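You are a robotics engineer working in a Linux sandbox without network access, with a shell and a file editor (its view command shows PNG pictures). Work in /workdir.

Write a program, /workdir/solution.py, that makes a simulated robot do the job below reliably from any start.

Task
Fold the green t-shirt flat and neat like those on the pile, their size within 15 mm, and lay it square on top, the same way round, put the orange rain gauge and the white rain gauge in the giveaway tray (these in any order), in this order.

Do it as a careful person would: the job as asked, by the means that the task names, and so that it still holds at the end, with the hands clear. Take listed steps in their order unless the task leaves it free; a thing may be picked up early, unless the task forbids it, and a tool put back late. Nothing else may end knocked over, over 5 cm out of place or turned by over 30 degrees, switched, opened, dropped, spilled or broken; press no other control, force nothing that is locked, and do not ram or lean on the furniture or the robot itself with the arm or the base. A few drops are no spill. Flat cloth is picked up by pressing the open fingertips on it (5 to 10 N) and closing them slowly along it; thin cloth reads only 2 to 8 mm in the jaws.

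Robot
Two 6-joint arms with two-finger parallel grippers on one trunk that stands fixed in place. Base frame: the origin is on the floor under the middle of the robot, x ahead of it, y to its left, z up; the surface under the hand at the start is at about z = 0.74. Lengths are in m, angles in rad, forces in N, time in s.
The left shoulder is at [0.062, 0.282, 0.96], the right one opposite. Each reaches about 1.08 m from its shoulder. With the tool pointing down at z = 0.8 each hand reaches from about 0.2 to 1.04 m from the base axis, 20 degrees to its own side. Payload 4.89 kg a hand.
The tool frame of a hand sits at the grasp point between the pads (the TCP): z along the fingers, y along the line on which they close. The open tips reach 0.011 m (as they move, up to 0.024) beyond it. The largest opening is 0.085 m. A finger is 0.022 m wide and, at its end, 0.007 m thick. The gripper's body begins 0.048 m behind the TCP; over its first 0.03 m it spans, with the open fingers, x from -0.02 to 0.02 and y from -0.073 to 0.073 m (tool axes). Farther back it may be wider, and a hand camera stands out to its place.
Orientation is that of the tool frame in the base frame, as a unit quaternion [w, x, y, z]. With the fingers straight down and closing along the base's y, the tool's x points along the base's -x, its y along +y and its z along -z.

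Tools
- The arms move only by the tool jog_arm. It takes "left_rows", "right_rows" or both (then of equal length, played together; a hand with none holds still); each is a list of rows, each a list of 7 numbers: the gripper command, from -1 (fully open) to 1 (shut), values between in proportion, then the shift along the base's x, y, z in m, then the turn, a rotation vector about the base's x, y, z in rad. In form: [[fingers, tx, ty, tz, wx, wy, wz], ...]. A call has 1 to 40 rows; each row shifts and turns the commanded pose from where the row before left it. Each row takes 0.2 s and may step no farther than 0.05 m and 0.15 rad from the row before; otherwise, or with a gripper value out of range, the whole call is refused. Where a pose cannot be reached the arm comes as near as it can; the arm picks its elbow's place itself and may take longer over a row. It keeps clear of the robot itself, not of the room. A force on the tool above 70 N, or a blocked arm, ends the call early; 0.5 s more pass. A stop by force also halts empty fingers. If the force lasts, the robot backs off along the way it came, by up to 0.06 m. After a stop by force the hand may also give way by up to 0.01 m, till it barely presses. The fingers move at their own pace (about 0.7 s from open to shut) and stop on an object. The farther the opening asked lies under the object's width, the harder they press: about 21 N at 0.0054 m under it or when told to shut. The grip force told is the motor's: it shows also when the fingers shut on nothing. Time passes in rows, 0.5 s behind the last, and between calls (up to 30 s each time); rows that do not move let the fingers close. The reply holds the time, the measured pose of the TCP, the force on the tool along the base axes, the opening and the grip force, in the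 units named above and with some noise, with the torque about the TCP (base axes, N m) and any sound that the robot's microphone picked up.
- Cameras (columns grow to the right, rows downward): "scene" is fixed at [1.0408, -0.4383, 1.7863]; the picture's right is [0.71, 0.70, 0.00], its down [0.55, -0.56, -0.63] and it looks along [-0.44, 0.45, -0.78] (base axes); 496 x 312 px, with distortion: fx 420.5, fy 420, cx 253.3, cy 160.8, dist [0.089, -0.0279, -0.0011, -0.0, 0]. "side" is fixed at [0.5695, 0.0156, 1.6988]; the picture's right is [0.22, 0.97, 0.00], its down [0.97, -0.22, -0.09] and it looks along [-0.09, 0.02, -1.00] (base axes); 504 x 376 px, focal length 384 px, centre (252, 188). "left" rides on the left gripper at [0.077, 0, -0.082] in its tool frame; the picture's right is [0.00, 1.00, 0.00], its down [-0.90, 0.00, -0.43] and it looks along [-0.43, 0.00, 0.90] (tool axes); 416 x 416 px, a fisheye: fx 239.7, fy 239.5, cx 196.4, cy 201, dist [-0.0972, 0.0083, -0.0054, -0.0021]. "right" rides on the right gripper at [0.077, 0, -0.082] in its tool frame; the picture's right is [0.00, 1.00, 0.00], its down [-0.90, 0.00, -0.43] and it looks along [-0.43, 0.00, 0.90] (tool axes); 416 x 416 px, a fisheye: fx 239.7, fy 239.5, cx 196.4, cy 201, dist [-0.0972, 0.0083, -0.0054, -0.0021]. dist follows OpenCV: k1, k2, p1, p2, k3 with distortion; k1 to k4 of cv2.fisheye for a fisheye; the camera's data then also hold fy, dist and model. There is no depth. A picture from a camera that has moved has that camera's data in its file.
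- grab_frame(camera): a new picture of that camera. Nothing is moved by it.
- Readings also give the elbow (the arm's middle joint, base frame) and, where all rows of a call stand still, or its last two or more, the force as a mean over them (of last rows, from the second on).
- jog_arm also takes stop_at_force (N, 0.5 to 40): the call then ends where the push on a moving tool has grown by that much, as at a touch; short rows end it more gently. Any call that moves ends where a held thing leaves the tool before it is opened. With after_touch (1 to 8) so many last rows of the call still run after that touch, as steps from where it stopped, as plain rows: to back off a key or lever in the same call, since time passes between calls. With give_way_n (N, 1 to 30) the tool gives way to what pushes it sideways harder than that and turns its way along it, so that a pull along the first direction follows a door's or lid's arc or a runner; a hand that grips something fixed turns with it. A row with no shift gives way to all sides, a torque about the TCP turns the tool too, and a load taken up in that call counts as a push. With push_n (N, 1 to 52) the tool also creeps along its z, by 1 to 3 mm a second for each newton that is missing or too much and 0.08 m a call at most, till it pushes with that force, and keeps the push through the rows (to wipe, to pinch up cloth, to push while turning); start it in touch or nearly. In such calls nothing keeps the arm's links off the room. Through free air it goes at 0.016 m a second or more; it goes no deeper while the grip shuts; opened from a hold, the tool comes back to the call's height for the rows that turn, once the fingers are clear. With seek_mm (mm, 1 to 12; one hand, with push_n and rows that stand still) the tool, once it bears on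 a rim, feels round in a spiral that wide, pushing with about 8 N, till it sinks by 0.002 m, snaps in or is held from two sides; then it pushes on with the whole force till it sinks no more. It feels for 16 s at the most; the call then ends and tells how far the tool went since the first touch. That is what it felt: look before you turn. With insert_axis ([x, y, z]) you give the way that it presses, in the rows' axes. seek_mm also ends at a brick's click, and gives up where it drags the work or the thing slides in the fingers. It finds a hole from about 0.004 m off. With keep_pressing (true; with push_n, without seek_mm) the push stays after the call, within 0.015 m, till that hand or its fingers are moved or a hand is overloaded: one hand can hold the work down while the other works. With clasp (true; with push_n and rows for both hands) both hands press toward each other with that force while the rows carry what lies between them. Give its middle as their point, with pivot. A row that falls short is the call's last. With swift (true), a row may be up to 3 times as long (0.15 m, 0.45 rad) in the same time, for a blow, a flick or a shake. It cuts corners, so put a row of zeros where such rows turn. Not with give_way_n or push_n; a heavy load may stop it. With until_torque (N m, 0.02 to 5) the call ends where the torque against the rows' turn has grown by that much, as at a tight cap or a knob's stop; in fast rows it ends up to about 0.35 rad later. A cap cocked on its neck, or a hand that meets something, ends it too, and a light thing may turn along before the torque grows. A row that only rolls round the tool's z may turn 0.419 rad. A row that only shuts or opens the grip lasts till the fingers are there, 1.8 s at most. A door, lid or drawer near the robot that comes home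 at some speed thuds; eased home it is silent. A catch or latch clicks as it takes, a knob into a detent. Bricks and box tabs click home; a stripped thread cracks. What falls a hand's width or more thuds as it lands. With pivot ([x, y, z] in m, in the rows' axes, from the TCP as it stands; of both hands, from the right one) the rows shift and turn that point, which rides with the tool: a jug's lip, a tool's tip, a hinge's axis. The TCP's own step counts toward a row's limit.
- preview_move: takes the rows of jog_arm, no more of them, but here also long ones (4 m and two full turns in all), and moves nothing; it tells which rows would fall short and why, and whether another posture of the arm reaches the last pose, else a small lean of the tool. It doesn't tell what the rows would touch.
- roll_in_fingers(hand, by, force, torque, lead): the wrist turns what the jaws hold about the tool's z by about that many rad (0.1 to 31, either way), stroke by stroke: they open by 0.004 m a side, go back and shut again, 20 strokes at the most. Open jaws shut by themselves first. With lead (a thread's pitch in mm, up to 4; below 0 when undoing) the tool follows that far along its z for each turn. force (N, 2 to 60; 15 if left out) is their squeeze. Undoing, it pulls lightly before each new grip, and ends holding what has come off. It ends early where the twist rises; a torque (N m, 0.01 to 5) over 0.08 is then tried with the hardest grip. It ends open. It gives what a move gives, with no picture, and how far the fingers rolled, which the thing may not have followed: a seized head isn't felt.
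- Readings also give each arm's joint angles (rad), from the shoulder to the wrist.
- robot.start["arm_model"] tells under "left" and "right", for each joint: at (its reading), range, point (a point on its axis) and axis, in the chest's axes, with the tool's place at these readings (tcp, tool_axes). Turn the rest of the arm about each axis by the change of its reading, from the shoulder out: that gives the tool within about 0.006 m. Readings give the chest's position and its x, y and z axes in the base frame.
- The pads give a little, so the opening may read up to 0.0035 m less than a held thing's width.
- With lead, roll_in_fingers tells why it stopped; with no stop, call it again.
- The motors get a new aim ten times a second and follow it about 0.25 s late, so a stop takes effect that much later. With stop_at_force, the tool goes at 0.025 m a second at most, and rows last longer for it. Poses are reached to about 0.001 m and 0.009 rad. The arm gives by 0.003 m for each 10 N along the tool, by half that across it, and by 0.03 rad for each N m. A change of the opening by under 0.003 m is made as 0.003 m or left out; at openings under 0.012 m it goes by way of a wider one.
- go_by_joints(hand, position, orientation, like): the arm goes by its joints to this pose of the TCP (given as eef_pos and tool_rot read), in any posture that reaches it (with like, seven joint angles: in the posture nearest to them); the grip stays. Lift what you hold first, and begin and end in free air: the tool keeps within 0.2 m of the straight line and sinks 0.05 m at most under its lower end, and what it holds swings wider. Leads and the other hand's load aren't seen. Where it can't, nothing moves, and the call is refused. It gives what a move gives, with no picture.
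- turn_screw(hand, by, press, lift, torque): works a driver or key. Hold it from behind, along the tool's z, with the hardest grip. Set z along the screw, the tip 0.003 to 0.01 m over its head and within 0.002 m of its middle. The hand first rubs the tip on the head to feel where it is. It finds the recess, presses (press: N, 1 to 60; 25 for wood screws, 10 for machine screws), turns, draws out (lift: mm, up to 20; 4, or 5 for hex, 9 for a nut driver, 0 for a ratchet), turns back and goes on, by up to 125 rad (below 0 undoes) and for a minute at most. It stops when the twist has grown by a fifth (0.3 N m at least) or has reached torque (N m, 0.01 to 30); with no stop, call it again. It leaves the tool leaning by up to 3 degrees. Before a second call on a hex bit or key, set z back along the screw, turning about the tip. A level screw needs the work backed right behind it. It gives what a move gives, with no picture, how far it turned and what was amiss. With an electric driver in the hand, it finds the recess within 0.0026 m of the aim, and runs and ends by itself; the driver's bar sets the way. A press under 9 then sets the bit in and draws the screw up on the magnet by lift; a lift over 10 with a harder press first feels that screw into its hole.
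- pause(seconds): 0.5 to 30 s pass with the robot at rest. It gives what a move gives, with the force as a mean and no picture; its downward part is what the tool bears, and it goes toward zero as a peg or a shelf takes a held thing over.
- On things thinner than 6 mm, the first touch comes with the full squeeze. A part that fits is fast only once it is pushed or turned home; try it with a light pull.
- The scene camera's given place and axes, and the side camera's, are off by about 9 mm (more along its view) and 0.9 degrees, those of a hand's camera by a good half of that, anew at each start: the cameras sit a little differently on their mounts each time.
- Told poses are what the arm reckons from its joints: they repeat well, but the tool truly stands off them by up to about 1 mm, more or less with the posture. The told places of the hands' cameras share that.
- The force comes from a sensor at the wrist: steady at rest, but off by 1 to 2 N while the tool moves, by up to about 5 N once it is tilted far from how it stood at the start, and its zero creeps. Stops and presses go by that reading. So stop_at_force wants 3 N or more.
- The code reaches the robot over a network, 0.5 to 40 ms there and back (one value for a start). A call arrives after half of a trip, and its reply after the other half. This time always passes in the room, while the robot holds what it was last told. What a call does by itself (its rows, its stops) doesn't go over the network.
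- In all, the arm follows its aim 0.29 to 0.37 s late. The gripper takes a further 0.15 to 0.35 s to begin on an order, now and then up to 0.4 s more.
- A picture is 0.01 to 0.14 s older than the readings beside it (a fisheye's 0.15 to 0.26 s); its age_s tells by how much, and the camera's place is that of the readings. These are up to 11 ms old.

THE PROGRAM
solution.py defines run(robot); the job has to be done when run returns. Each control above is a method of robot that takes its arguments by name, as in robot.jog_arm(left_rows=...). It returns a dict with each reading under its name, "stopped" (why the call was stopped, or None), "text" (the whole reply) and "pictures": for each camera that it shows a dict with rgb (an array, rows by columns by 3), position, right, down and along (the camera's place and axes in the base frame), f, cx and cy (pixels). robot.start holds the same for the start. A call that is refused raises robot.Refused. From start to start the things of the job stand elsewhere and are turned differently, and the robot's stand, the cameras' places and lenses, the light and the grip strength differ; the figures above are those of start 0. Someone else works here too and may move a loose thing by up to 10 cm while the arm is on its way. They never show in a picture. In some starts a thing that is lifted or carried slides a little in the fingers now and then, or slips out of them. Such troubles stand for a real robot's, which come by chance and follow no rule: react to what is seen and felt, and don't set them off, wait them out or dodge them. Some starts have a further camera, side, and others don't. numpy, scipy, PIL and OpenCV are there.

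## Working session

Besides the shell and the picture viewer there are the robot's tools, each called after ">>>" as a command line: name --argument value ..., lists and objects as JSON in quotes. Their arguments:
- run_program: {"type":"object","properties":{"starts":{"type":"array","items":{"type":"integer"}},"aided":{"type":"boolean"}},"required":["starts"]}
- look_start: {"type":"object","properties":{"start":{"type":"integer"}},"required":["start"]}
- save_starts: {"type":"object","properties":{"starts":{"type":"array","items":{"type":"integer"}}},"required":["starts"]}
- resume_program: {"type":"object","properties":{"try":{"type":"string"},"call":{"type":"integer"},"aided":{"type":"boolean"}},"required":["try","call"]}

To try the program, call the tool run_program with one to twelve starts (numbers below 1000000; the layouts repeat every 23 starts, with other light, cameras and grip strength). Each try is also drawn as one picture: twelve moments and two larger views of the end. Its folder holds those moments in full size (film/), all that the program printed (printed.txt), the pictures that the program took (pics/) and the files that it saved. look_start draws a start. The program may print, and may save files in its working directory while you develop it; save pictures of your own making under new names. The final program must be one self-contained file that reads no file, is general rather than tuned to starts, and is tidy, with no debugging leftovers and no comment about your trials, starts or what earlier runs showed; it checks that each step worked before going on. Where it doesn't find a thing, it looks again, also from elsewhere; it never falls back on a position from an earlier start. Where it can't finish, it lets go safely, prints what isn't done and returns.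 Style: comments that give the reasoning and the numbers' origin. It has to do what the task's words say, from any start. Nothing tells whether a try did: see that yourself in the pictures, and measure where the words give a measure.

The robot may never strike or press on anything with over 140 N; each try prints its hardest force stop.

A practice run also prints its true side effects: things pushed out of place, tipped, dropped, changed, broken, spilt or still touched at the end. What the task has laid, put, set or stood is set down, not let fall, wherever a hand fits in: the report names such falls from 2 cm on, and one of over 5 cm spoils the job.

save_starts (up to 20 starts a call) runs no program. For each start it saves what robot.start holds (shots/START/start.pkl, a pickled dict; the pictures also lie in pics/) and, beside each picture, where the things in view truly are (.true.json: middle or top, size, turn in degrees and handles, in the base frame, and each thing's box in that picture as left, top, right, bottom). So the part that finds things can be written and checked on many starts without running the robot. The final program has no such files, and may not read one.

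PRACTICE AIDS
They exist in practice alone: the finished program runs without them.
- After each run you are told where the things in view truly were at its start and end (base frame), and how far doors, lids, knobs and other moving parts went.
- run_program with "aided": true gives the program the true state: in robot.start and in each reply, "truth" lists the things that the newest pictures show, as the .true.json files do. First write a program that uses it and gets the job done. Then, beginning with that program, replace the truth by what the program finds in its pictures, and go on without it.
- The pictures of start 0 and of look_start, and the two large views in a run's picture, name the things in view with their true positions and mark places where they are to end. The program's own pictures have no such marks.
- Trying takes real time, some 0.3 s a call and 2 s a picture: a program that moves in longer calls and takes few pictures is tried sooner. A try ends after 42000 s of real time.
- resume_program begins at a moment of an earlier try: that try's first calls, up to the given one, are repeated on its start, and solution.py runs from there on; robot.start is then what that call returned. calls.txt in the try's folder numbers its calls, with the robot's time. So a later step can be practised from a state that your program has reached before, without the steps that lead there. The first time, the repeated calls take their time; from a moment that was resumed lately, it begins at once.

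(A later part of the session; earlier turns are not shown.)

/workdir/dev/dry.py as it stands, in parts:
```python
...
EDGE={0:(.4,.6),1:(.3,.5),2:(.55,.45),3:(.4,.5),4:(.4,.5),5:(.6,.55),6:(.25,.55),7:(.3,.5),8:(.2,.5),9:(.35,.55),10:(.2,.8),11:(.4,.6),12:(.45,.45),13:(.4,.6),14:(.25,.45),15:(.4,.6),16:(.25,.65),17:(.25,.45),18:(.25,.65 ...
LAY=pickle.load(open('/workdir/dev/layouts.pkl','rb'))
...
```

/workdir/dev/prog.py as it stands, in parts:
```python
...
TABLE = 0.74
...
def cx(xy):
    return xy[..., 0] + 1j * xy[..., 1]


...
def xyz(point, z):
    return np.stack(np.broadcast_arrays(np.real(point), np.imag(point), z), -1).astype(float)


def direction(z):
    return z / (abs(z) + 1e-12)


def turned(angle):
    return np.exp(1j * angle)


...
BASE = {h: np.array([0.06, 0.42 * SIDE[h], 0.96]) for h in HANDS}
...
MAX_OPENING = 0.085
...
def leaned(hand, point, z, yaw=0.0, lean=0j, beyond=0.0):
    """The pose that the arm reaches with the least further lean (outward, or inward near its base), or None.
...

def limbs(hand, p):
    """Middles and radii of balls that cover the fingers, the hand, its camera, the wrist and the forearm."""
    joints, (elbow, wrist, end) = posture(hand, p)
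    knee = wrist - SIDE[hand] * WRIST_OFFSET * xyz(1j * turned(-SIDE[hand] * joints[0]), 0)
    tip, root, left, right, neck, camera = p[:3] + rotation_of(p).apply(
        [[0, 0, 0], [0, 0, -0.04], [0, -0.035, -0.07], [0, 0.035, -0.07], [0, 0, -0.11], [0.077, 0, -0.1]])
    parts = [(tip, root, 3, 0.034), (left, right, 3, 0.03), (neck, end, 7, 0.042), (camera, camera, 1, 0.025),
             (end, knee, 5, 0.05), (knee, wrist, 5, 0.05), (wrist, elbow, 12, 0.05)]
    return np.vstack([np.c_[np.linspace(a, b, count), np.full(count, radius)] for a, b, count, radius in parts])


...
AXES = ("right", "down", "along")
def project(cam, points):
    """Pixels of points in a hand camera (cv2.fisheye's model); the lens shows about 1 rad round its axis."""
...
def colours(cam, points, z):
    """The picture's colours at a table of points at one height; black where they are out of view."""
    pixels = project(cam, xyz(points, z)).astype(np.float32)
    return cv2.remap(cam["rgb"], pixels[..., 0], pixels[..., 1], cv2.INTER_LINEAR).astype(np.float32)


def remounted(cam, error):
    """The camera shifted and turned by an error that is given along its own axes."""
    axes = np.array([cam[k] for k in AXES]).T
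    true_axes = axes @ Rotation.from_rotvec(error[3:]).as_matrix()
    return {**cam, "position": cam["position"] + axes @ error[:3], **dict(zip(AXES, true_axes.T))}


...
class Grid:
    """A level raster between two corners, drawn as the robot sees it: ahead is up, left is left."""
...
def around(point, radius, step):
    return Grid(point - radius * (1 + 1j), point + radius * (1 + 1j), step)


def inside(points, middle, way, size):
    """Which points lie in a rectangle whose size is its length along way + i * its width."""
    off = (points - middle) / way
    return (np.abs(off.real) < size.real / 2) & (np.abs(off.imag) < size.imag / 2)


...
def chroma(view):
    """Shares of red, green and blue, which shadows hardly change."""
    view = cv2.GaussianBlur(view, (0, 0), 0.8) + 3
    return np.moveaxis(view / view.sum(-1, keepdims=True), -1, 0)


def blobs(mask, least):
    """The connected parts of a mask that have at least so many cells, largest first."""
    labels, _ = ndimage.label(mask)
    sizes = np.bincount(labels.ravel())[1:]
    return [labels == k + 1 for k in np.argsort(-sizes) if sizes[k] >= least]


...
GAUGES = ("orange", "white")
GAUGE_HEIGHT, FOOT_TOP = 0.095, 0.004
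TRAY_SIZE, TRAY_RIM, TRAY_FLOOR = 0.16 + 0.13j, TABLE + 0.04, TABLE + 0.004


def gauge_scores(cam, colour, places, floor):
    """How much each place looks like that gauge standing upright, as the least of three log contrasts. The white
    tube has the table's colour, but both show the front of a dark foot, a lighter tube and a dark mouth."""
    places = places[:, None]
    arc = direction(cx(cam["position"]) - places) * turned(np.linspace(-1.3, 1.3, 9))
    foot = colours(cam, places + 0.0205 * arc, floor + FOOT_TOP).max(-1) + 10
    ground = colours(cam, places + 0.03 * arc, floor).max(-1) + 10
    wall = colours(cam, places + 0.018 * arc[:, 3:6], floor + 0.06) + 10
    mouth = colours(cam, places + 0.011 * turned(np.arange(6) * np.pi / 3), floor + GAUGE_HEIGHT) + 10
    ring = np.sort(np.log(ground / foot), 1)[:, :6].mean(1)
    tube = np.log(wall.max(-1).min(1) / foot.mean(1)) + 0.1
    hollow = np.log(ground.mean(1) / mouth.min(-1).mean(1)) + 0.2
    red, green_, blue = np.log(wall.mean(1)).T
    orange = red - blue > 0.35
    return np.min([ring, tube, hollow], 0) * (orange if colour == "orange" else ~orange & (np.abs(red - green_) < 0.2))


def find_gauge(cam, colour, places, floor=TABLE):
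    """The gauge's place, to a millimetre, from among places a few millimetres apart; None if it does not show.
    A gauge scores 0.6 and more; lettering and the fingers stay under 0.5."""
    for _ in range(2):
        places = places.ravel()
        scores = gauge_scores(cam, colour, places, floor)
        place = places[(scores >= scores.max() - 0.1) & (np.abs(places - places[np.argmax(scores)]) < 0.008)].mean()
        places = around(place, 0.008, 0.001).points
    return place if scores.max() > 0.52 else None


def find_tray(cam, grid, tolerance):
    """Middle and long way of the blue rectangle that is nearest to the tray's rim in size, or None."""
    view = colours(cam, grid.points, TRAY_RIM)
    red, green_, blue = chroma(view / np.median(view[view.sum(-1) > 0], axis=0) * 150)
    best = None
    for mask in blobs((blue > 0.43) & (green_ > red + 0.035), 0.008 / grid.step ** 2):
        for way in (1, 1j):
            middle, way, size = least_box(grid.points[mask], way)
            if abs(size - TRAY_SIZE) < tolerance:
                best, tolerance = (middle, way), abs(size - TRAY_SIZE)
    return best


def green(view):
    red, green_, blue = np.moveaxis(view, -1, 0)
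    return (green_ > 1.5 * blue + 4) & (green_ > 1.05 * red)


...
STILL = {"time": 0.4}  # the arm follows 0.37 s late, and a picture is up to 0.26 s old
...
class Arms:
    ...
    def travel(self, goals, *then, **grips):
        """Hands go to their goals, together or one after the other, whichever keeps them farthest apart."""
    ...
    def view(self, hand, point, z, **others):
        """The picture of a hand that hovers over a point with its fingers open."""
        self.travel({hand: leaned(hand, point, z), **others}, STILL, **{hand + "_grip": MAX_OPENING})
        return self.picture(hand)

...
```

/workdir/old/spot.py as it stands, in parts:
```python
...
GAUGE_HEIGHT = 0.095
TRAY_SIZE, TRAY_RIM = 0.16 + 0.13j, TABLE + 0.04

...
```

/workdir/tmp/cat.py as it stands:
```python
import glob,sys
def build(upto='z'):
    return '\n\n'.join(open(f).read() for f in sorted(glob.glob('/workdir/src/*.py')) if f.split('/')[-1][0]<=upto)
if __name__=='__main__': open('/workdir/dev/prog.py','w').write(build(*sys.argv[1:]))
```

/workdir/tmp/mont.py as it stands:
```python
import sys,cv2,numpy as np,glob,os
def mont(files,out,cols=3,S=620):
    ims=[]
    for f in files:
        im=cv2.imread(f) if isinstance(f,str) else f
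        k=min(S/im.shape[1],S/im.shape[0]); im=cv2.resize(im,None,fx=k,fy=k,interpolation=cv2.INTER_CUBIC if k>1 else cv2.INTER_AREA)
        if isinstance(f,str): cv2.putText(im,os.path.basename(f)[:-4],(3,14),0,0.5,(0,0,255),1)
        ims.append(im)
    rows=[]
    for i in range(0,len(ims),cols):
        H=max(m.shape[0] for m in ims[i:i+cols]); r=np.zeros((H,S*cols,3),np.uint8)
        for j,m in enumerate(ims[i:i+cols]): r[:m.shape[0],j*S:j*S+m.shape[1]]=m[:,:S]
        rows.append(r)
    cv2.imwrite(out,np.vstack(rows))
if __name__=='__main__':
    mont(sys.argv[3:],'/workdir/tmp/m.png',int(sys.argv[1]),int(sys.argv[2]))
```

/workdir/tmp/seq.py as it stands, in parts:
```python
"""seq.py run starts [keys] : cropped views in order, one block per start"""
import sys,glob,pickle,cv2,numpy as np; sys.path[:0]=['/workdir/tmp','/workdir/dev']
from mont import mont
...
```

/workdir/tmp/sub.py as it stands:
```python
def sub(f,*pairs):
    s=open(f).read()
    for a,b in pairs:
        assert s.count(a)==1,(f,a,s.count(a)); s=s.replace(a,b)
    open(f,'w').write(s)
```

```bash
cd /workdir && cat > tmp/ed1.py <<'EOF'
import sys; sys.path[:0]=['/workdir/tmp']
from sub import sub
sub('src/a_kinematics.py',
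('''def limbs(hand, p):''','''def nearly_over(hand, point, z):
    """The pose over a point, or as little nearer to the arm's base as the reach demands."""
    inward = direction(cx(BASE[hand]) - point)
    poses = (leaned(hand, point + distance * inward, z) for distance in np.arange(0, 0.5, 0.02))
    return next((p for p in poses if p is not None), None)


def limbs(hand, p):'''))
sub('src/b_pictures.py',
('''TRAY_SIZE, TRAY_RIM, TRAY_FLOOR = 0.16 + 0.13j, TABLE + 0.04, TABLE + 0.004''','''TRAY_SIZE, TRAY_RIM = 0.16 + 0.13j, TABLE + 0.04'''),
('''def gauge_scores(cam, colour, places, floor):
    """How much each place looks like that gauge standing upright, as the least of three log contrasts. The white
    tube has the table's colour, but both show the front of a dark foot, a lighter tube and a dark mouth."""''',
'''def gauge_scores(cam, colour, places):
    """How much each place looks like that gauge standing on the table, as the least of four log contrasts. The white
    tube has the table's colour, but both show a lighter tube, a dark mouth and the front of a dark foot, which is
    grey unlike the tray's blue wall."""'''),
('''    foot = colours(cam, places + 0.0205 * arc, floor + FOOT_TOP).max(-1) + 10
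    ground = colours(cam, places + 0.03 * arc, floor).max(-1) + 10
    wall = colours(cam, places + 0.018 * arc[:, 3:6], floor + 0.06) + 10
    mouth = colours(cam, places + 0.011 * turned(np.arange(6) * np.pi / 3), floor + GAUGE_HEIGHT) + 10
''','''    foot = colours(cam, places + 0.0205 * arc, TABLE + FOOT_TOP) + 10
    grey, foot = 1 - 1.2 * np.log(foot[..., 2] / foot[..., 0]).mean(1), foot.max(-1)
    ground = colours(cam, places + 0.03 * arc, TABLE).max(-1) + 10
    wall = colours(cam, places + 0.018 * arc[:, 3:6], TABLE + 0.06) + 10
    mouth = colours(cam, places + 0.011 * turned(np.arange(6) * np.pi / 3), TABLE + GAUGE_HEIGHT) + 10
'''),
('''    return np.min([ring, tube, hollow], 0) * (orange if colour == "orange" else ~orange & (np.abs(red - green_) < 0.2))''',
'''    tinted = orange if colour == "orange" else ~orange & (np.abs(red - green_) < 0.2)
    return np.min([ring, tube, hollow, grey], 0) * tinted'''),
('''def find_gauge(cam, colour, places, floor=TABLE):''','''def find_gauge(cam, colour, places):'''),
('''gauge_scores(cam, colour, places, floor)
''','''gauge_scores(cam, colour, places)
'''),
('''def find_tray(cam, grid, tolerance):
    """Middle and long way of the blue rectangle that is nearest to the tray's rim in size, or None."""
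    view = colours(cam, grid.points, TRAY_RIM)
    red, green_, blue = chroma(view / np.median(view[view.sum(-1) > 0], axis=0) * 150)
    best = None
''','''def rim_chroma(cam, grid):
    """Chroma at the height of the tray's rim. The table fills most of the view, so it serves as white."""
    view = colours(cam, grid.points, TRAY_RIM)
    return chroma(view / np.median(view[view.sum(-1) > 0], axis=0) * 150)


def find_tray(cam, grid):
    """Middle and long way of the blue rectangle that is nearest to the tray's rim in size, or None."""
    red, green_, blue = rim_chroma(cam, grid)
    best, tolerance = None, 0.05
'''),
('''def green(view):''','''def tray_load(cam, middle, way):
    """Points on each gauge that is in the tray; from right above they are patches on its blue floor."""
    grid = around(middle, 0.2, 0.002)
    red, _, blue = rim_chroma(cam, grid)
    within, orange = inside(grid.points, middle, way, TRAY_SIZE - 0.012 - 0.012j), red > blue + 0.15
    masks = ndimage.binary_fill_holes(orange), (blue < 0.4) & ~ndimage.binary_dilation(orange, iterations=3)
    patches = [blobs(ndimage.binary_opening(mask & within, iterations=3), 0.0007 / grid.step ** 2) for mask in masks]
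    return {colour: grid.points[found[0]] for colour, found in zip(GAUGES, patches) if found}


def green(view):'''))
sub('src/c_arms.py',
('''        """The picture of a hand that hovers over a point with its fingers open."""
        self.travel({hand: leaned(hand, point, z), **others}, STILL, **{hand + "_grip": MAX_OPENING})
''','''        """The picture of a hand whose open fingers aim at a point of the table from about that height."""
        self.travel({hand: leaned(hand, point, TABLE, beyond=z - TABLE), **others}, STILL, **{hand + "_grip": MAX_OPENING})
'''))
EOF
python tmp/ed1.py && python tmp/cat.py && cat > tmp/e3.py <<'EOF'
import sys,json,glob,pickle; sys.path[:0]=['/workdir/dev']
from prog import *
def cam(f,mount):
    j=json.load(open(f[:-3]+'json')); j.update({k:np.array(j[k],float) for k in ('position',*AXES)}); j['rgb']=cv2.imread(f)[:,:,::-1].copy(); return remounted(j,np.array(mount)/1e3)
if __name__=='__main__':
  M=[1.29,5.721,7.346,-0.171,7.062,3.973]; area=Grid(0.5-0.35j,1.1+0.48j,0.004)
  for n in (231,233,248,252,256,269,271,273,277,282,284,302,308,310,318):
    c=cam(f'runs/021_start2/pics/{n}_left.png',M); out=[]
    for col in GAUGES:
        s=gauge_scores(c,col,area.points.ravel()); out.append('%s %.2f %s'%(col,s.max(),np.round(area.points.ravel()[s.argmax()],3)))
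    t=find_tray(c,around(0.77+0.05j,0.3,0.002))
    print(n,*out,t and (np.round(t[0],3),{k:(len(v)*4,np.round(v.mean(),3)) for k,v in tray_load(c,*t).items()}))
  # all start pictures: true gauges
  lo=[];hi=[]
  for S in range(40):
    st=pickle.load(open(f'shots/{S}/start.pkl','rb')); c=dict(st['pictures']['left']); c.update({k:np.array(c[k],float) for k in ('position',*AXES)})
    T=json.load(open(glob.glob(f'shots/{S}/pics/*left.true.json')[0])); T=T if isinstance(T,list) else T.get('things',T)
    for col in GAUGES:
        t=[t for t in T if t['name']==col+' rain gauge' and 'centre' in t]
        if not t: continue
        g=complex(*t[0]['centre'][:2]); P=around(g,0.02,0.001).points.ravel(); lo.append((round(gauge_scores(c,col,P).max(),2),S,col))
  print(sorted(lo)[:25],len(lo))
EOF
python tmp/e3.py
```

```text
231 orange 0.87 (0.78+0.4j) white 0.77 (0.852+0.396j) (np.complex128(0.769+0.022j), {})
233 orange 0.74 (0.78+0.4j) white 0.44 (1.088+0.088j) (np.complex128(0.768+0.059j), {'white': (3128, np.complex128(0.748+0.005j))})
248 orange 0.38 (0.772-0.016j) white 0.58 (0.852+0.396j) (np.complex128(0.765+0.022j), {'orange': (2920, np.complex128(0.789-0.016j))})
252 orange 0.72 (0.772-0.016j) white 0.89 (0.856+0.4j) (np.complex128(0.77+0.022j), {'orange': (2068, np.complex128(0.766-0.029j))})
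256 orange 0.32 (0.772-0.016j) white 0.81 (0.852+0.4j) (np.complex128(0.769+0.022j), {'orange': (2116, np.complex128(0.775-0.024j))})
269 orange 0.44 (0.772-0.016j) white 0.44 (0.772+0.056j) (np.complex128(0.766+0.022j), {'orange': (2968, np.complex128(0.788-0.025j)), 'white': (3560, np.complex128(0.785+0.058j))})
271 orange 0.46 (0.772-0.016j) white 0.56 (0.832-0.064j) (np.complex128(0.765+0.022j), {'orange': (2920, np.complex128(0.785-0.024j)), 'white': (3668, np.complex128(0.785+0.053j))})
273 orange 0.33 (0.772-0.016j) white 0.51 (0.772+0.06j) (np.complex128(0.769+0.021j), {'orange': (2508, np.complex128(0.782-0.008j)), 'white': (3052, np.complex128(0.776+0.064j))})
277 orange 0.44 (0.776-0.016j) white 0.52 (0.832-0.064j) (np.complex128(0.764+0.022j), {'orange': (2876, np.complex128(0.784-0.024j)), 'white': (3648, np.complex128(0.785+0.054j))})
282 orange 0.44 (0.772-0.016j) white 0.47 (0.832-0.064j) (np.complex128(0.764+0.022j), {'orange': (2860, np.complex128(0.784-0.025j)), 'white': (3660, np.complex128(0.784+0.054j))})
284 orange 0.22 (0.772-0.016j) white 0.28 (0.772+0.056j) (np.complex128(0.769+0.022j), {'orange': (2128, np.complex128(0.775-0.023j)), 'white': (2484, np.complex128(0.773+0.065j))})
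302 orange 0.40 (0.816+0.096j) white 0.38 (1.1+0.36j) (np.complex128(0.777+0.134j), {'orange': (1816, np.complex128(0.817+0.094j)), 'white': (3672, np.complex128(0.741+0.157j))})
308 orange 0.43 (0.816+0.108j) white 0.40 (1.076+0.144j) (np.complex128(0.775+0.122j), {'orange': (2256, np.complex128(0.814+0.097j)), 'white': (3212, np.complex128(0.74+0.152j))})
310 orange 0.46 (0.82+0.092j) white 0.38 (1.072-0.176j) (np.complex128(0.777+0.134j), {'orange': (1912, np.complex128(0.817+0.091j)), 'white': (3740, np.complex128(0.741+0.157j))})
318 orange 0.39 (0.816+0.092j) white 0.14 (1.024+0.468j) (np.complex128(0.782+0.133j), {'orange': (2248, np.complex128(0.822+0.103j)), 'white': (3664, np.complex128(0.745+0.156j))})
[(np.float32(-0.13), 2, 'white'), (np.float32(-0.0), 5, 'orange'), (np.float32(-0.0), 19, 'orange'), (np.float32(-0.0), 22, 'orange'), (np.float32(-0.0), 28, 'orange'), (np.float32(-0.0), 36, 'orange'), (np.float32(0.01), 22, 'white'), (np.float32(0.02), 5, 'white'), (np.float32(0.03), 19, 'white'), (np.float32(0.08), 28, 'white'), (np.float32(0.1), 12, 'white'), (np.float32(0.28), 20, 'orange'), (np.float32(0.38), 25, 'white'), (np.float32(0.5), 29, 'white'), (np.float32(0.73), 13, 'orange'), (np.float32(0.74), 37, 'orange'), (np.float32(0.77), 39, 'white'), (np.float32(0.78), 26, 'white'), (np.float32(0.78), 36, 'white'), (np.float32(0.79), 37, 'white'), (np.float32(0.79), 38, 'orange'), (np.float32(0.79), 38, 'white'), (np.float32(0.81), 15, 'white'), (np.float32(0.82), 8, 'white'), (np.float32(0.83), 3, 'white')] 80
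```

```bash
cd /workdir && python - <<'EOF'
import sys; sys.path[:0]=['/workdir/tmp']
from sub import sub
sub('src/b_pictures.py',('grey, foot = 1 - 1.2 * np.log(foot[..., 2] / foot[..., 0]).mean(1), foot.max(-1)','grey, foot = 1.1 - 1.3 * np.abs(np.log(foot[..., 2] / foot[..., 0])).mean(1), foot.max(-1)'))
EOF
python tmp/cat.py; python tmp/e3.py | cut -c1-75; python tmp/e3.py | tail -1; cat > tmp/e4.py <<'EOF'
import sys,re; sys.path[:0]=['/workdir/dev','/workdir/tmp']
from e3 import *
from dry import LAY,thing,EDGE
import prog as P
src=open('/workdir/dev/prog.py').read()
ns={}; exec(src.replace('np.min([ring, tube, hollow, grey], 0) * tinted','np.min([ring, tube, hollow], 0) * tinted, grey'),ns)
for S in (2,5,19,20,8,3):
    log=open(f'runs/021_start{S}/log.txt').read(); M=[float(x) for x in re.findall(r'CAL left \S+j \[(.*)\]',log)[0].split()]
    near,left=EDGE[S]; area=Grid(complex(near-0.05,left-0.8),complex(near+0.55,left+0.03),0.004).points.ravel()
    known={col:np.array([complex(x) for x in re.findall(r'GAUGE %s (\S+j) err -?0.00'%col,log)]) for col in GAUGES}
    true=[];false=[];grey=[]
    for f in sorted(glob.glob(f'runs/021_start{S}/pics/*_left.png'))[2:45]:
        c=cam(f,M)
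        for col in GAUGES:
            s,g=ns['gauge_scores'](c,col,area); near_=np.abs(area[:,None]-known[col]).min(1)<0.02
            k=np.argmax(s*near_)
            if s[k]>0.52: true.append(s[k]); grey.append(g[k])
            false.append((round(float(np.minimum(s,g)[~near_].max()),2),f[-12:-9],col))
    print(S,'n',len(true),'grey min',np.round(np.sort(grey)[:4],2),'false',sorted(false)[-3:])
EOF
python tmp/e4.py
```

```text
231 orange 0.87 (0.78+0.4j) white 0.77 (0.852+0.396j) (np.complex128(0.769+
233 orange 0.74 (0.78+0.4j) white 0.44 (1.088+0.088j) (np.complex128(0.768+
248 orange 0.38 (0.772-0.016j) white 0.58 (0.852+0.396j) (np.complex128(0.7
252 orange 0.75 (0.772-0.016j) white 0.89 (0.856+0.4j) (np.complex128(0.77+
256 orange 0.32 (0.772-0.016j) white 0.81 (0.852+0.4j) (np.complex128(0.769
269 orange 0.44 (0.772-0.016j) white 0.44 (0.772+0.056j) (np.complex128(0.7
271 orange 0.46 (0.772-0.016j) white 0.46 (0.772+0.056j) (np.complex128(0.7
273 orange 0.33 (0.772-0.016j) white 0.51 (0.772+0.06j) (np.complex128(0.76
277 orange 0.44 (0.776-0.016j) white 0.46 (0.772+0.056j) (np.complex128(0.7
282 orange 0.44 (0.772-0.016j) white 0.45 (0.772+0.06j) (np.complex128(0.76
284 orange 0.22 (0.772-0.016j) white 0.28 (0.772+0.056j) (np.complex128(0.7
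302 orange 0.40 (0.816+0.096j) white 0.38 (1.1+0.36j) (np.complex128(0.777+
308 orange 0.43 (0.816+0.108j) white 0.44 (0.76+0.136j) (np.complex128(0.77
310 orange 0.46 (0.82+0.092j) white 0.38 (1.072-0.176j) (np.complex128(0.77
318 orange 0.39 (0.816+0.092j) white 0.14 (1.024+0.468j) (np.complex128(0.7
[(np.float32(-0.13), 2, 'white'), (np.float32(-0.0), 5, 'orange'), (np.floa
[(np.float32(-0.13), 2, 'white'), (np.float32(-0.0), 5, 'orange'), (np.float32(-0.0), 19, 'orange'), (np.float32(-0.0), 22, 'orange'), (np.float32(-0.0), 28, 'orange'), (np.float32(-0.0), 36, 'orange'), (np.float32(0.01), 22, 'white'), (np.float32(0.02), 5, 'white'), (np.float32(0.03), 19, 'white'), (np.float32(0.08), 28, 'white'), (np.float32(0.1), 12, 'white'), (np.float32(0.28), 20, 'orange'), (np.float32(0.38), 25, 'white'), (np.float32(0.5), 29, 'white'), (np.float32(0.73), 13, 'orange'), (np.float32(0.74), 37, 'orange'), (np.float32(0.77), 39, 'white'), (np.float32(0.78), 26, 'white'), (np.float32(0.78), 36, 'white'), (np.float32(0.79), 37, 'white'), (np.float32(0.79), 38, 'orange'), (np.float32(0.79), 38, 'white'), (np.float32(0.81), 15, 'white'), (np.float32(0.82), 8, 'white'), (np.float32(0.82), 12, 'orange')] 80
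2 n 65 grey min [0.79 0.88 0.91 0.94] false [(0.44, '233', 'white'), (0.46, '056', 'orange'), (0.46, '237', 'white')]
5 n 57 grey min [0.63 0.75 0.76 0.78] false [(0.63, '056', 'white'), (0.63, '065', 'white'), (0.72, '058', 'white')]
19 n 53 grey min [0.85 0.95 0.96 1.01] false [(0.59, '061', 'white'), (0.69, '075', 'white'), (0.74, '085', 'white')]
20 n 43 grey min [1.02 1.04 1.04 1.04] false [(0.7, '042', 'white'), (0.78, '111', 'white'), (0.8, '040', 'white')]
8 n 62 grey min [0.59 0.6  0.62 0.65] false [(0.71, '083', 'white'), (0.77, '044', 'orange'), (0.82, '047', 'white')]
3 n 55 grey min [0.88 0.89 0.89 0.91] false [(0.4, '056', 'orange'), (0.54, '051', 'orange'), (0.64, '118', 'white')]
```

```bash
cd /workdir && cat > tmp/e5.py <<'EOF'
import sys,re; sys.path[:0]=['/workdir/dev','/workdir/tmp']
from e3 import *
from dry import LAY,thing,EDGE
from mont import mont
F=[]
for S,ns in ((5,'056 065 058'),(19,'061 075 085'),(20,'042 111 040'),(8,'083 044 047'),(3,'051 118')):
    log=open(f'runs/021_start{S}/log.txt').read(); M=[float(x) for x in re.findall(r'CAL left \S+j \[(.*)\]',log)[0].split()]
    near,left=EDGE[S]; area=Grid(complex(near-0.05,left-0.8),complex(near+0.55,left+0.03),0.004).points.ravel()
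    known={col:np.array([complex(x) for x in re.findall(r'GAUGE %s (\S+j) err -?0.00'%col,log)]) for col in GAUGES}
    for n in ns.split():
        c=cam(f'runs/021_start{S}/pics/{n}_left.png',M); im=c['rgb'][:,:,::-1].copy(); txt=''
        for col in GAUGES:
            s=gauge_scores(c,col,area); near_=np.abs(area[:,None]-known[col]).min(1)<0.02; k=np.argmax(s*~near_)
            if s[k]>0.52:
                txt+=' %s %.2f/%.2f'%(col[0],s[k],(s*near_).max()); print(S,n,col,np.round(area[k],3))
                a,b=[tuple(int(x) for x in project(c,xyz(area[k],z))) for z in(0.74,0.835)]; cv2.line(im,a,b,(0,0,255),1); cv2.circle(im,a,3,(0,255,0))
        im=im[::-1,::-1].copy(); cv2.putText(im,f'{S}:{n}'+txt,(5,20),0,0.6,(0,0,255),2); F.append(im)
mont(F,'tmp/m.png',5,396)
EOF
python tmp/e5.py
```

```text
5 056 white (1.058+0.292j)
5 065 white (1.03+0.308j)
5 058 white (1.11+0.08j)
19 061 white (1.076-0.244j)
19 075 white (1.02+0.084j)
19 085 white (0.956-0.004j)
20 042 white (1.03+0.526j)
20 111 white (0.89+0.758j)
20 040 white (1.006+0.61j)
8 083 white (0.594-0.13j)
8 044 orange (0.646-0.002j)
8 044 white (0.642-0.002j)
8 047 white (0.63-0.022j)
3 051 orange (0.602-0.086j)
3 118 white (0.694+0.47j)
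```

View /workdir/tmp/m.png

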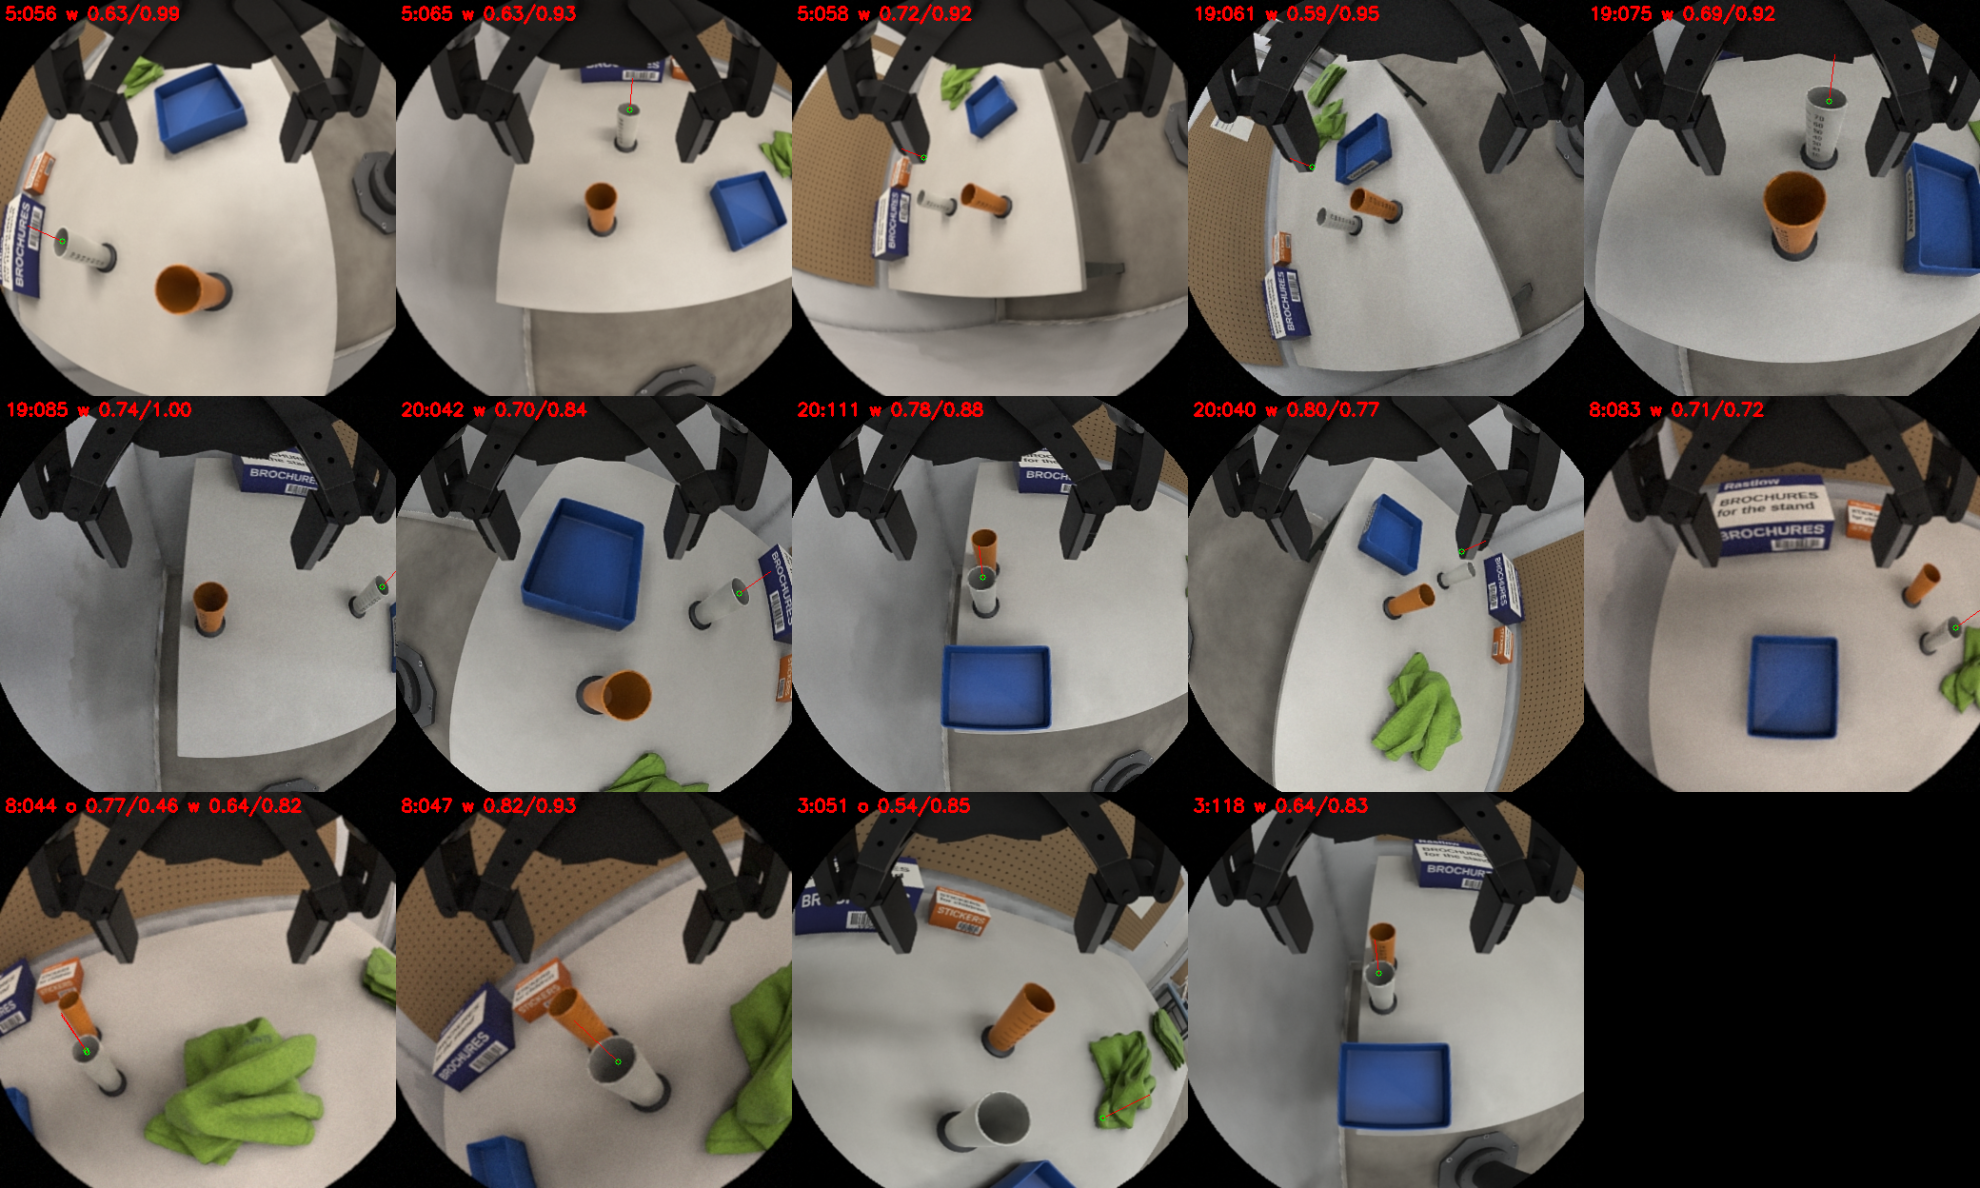

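```bash
cd /workdir && python - <<'EOF'
import sys; sys.path[:0]=['/workdir/tmp']
from sub import sub
sub('src/b_pictures.py',('''    wall = colours(cam, places + 0.018 * arc[:, 3:6], TABLE + 0.06) + 10
''','''    base, wall = (colours(cam, places + 0.018 * arc[:, 3:6], TABLE + height) + 10 for height in (0.025, 0.06))
'''),
('''    tube = np.log(wall.max(-1).min(1) / foot.mean(1)) + 0.1
''','''    tube = np.log(np.minimum(wall.max(-1).min(1), 1.15 * base.max(-1).mean(1)) / foot.mean(1)) + 0.1
'''))
EOF
python tmp/cat.py; cat > tmp/e4.py <<'EOF'
import sys,re; sys.path[:0]=['/workdir/dev','/workdir/tmp']
from e3 import *
from dry import LAY,thing,EDGE
import prog as P
src=open('/workdir/dev/prog.py').read()
ns={}; exec(src.replace('np.min([ring, tube, hollow, grey], 0) * tinted','np.min([ring, tube, hollow, grey], 0) * tinted, np.min([ring, hollow,np.log(wall.max(-1).min(1) / foot.mean(1)) + 0.1], 0) * tinted'),ns)
for S in (2,5,19,20,8,3):
    log=open(f'runs/021_start{S}/log.txt').read(); M=[float(x) for x in re.findall(r'CAL left \S+j \[(.*)\]',log)[0].split()]
    near,left=EDGE[S]; area=Grid(complex(near-0.05,left-0.8),complex(near+0.55,left+0.03),0.004).points.ravel()
    known={col:np.array([complex(x) for x in re.findall(r'GAUGE %s (\S+j) err -?0.00'%col,log)]) for col in GAUGES}
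    true=[];false=[]
    for f in sorted(glob.glob(f'runs/021_start{S}/pics/*_left.png'))[2:45]:
        c=cam(f,M)
        for col in GAUGES:
            s,old=ns['gauge_scores'](c,col,area); near_=np.abs(area[:,None]-known[col]).min(1)<0.02
            if (old*near_).max()>0.52: true.append((round(float((s*near_).max()),2),round(float((old*near_).max()),2),f[-12:-9],col[0]))
            false.append((round(float(s[~near_].max()),2),f[-12:-9],col[0]))
    print(S,'n',len(true),'true',sorted(true)[:5],'\n     false',sorted(false)[-4:])
EOF
python tmp/e4.py; python tmp/e3.py | tail -1
```

```text
2 n 65 true [(0.53, 0.53, '095', 'o'), (0.58, 0.58, '248', 'w'), (0.65, 0.65, '005', 'o'), (0.67, 0.75, '252', 'o'), (0.68, 0.73, '005', 'w')] 
     false [(0.35, '250', 'w'), (0.35, '269', 'w'), (0.4, '260', 'w'), (0.46, '056', 'o')]
5 n 57 true [(0.56, 0.56, '097', 'w'), (0.61, 0.61, '097', 'o'), (0.63, 0.63, '005', 'w'), (0.7, 0.7, '067', 'w'), (0.72, 0.72, '051', 'w')] 
     false [(0.45, '038', 'o'), (0.46, '056', 'w'), (0.51, '082', 'w'), (0.54, '051', 'o')]
19 n 53 true [(0.6, 0.83, '063', 'o'), (0.62, 0.62, '100', 'o'), (0.68, 0.68, '052', 'o'), (0.7, 0.7, '100', 'w'), (0.77, 0.77, '085', 'o')] 
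     false [(0.47, '043', 'w'), (0.5, '040', 'w'), (0.54, '050', 'w'), (0.55, '085', 'w')]
20 n 43 true [(0.57, 0.57, '051', 'w'), (0.72, 0.72, '098', 'o'), (0.77, 0.77, '040', 'w'), (0.77, 0.77, '072', 'w'), (0.78, 0.78, '070', 'w')] 
     false [(0.52, '058', 'w'), (0.55, '054', 'w'), (0.57, '042', 'w'), (0.6, '049', 'w')]
8 n 62 true [(0.43, 0.7, '040', 'o'), (0.55, 0.81, '092', 'w'), (0.62, 0.62, '005', 'o'), (0.66, 0.66, '118', 'w'), (0.66, 0.82, '201', 'o')] 
     false [(0.44, '044', 'w'), (0.44, '051', 'o'), (0.45, '044', 'o'), (0.5, '067', 'o')]
3 n 55 true [(0.74, 0.74, '105', 'w'), (0.75, 0.75, '038', 'w'), (0.75, 0.75, '063', 'w'), (0.76, 0.76, '042', 'o'), (0.79, 0.79, '065', 'w')] 
     false [(0.38, '056', 'w'), (0.38, '178', 'o'), (0.4, '056', 'o'), (0.54, '051', 'o')]
[(np.float32(-0.13), 2, 'white'), (np.float32(-0.0), 5, 'orange'), (np.float32(-0.0), 19, 'orange'), (np.float32(-0.0), 22, 'orange'), (np.float32(-0.0), 28, 'orange'), (np.float32(-0.0), 36, 'orange'), (np.float32(0.01), 22, 'white'), (np.float32(0.02), 5, 'white'), (np.float32(0.03), 19, 'white'), (np.float32(0.08), 12, 'white'), (np.float32(0.08), 28, 'white'), (np.float32(0.28), 20, 'orange'), (np.float32(0.38), 25, 'white'), (np.float32(0.5), 29, 'white'), (np.float32(0.73), 13, 'orange'), (np.float32(0.74), 37, 'orange'), (np.float32(0.77), 39, 'white'), (np.float32(0.78), 26, 'white'), (np.float32(0.78), 36, 'white'), (np.float32(0.79), 37, 'white'), (np.float32(0.79), 38, 'orange'), (np.float32(0.79), 38, 'white'), (np.float32(0.8), 15, 'white'), (np.float32(0.82), 8, 'white'), (np.float32(0.82), 12, 'orange')] 80
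```

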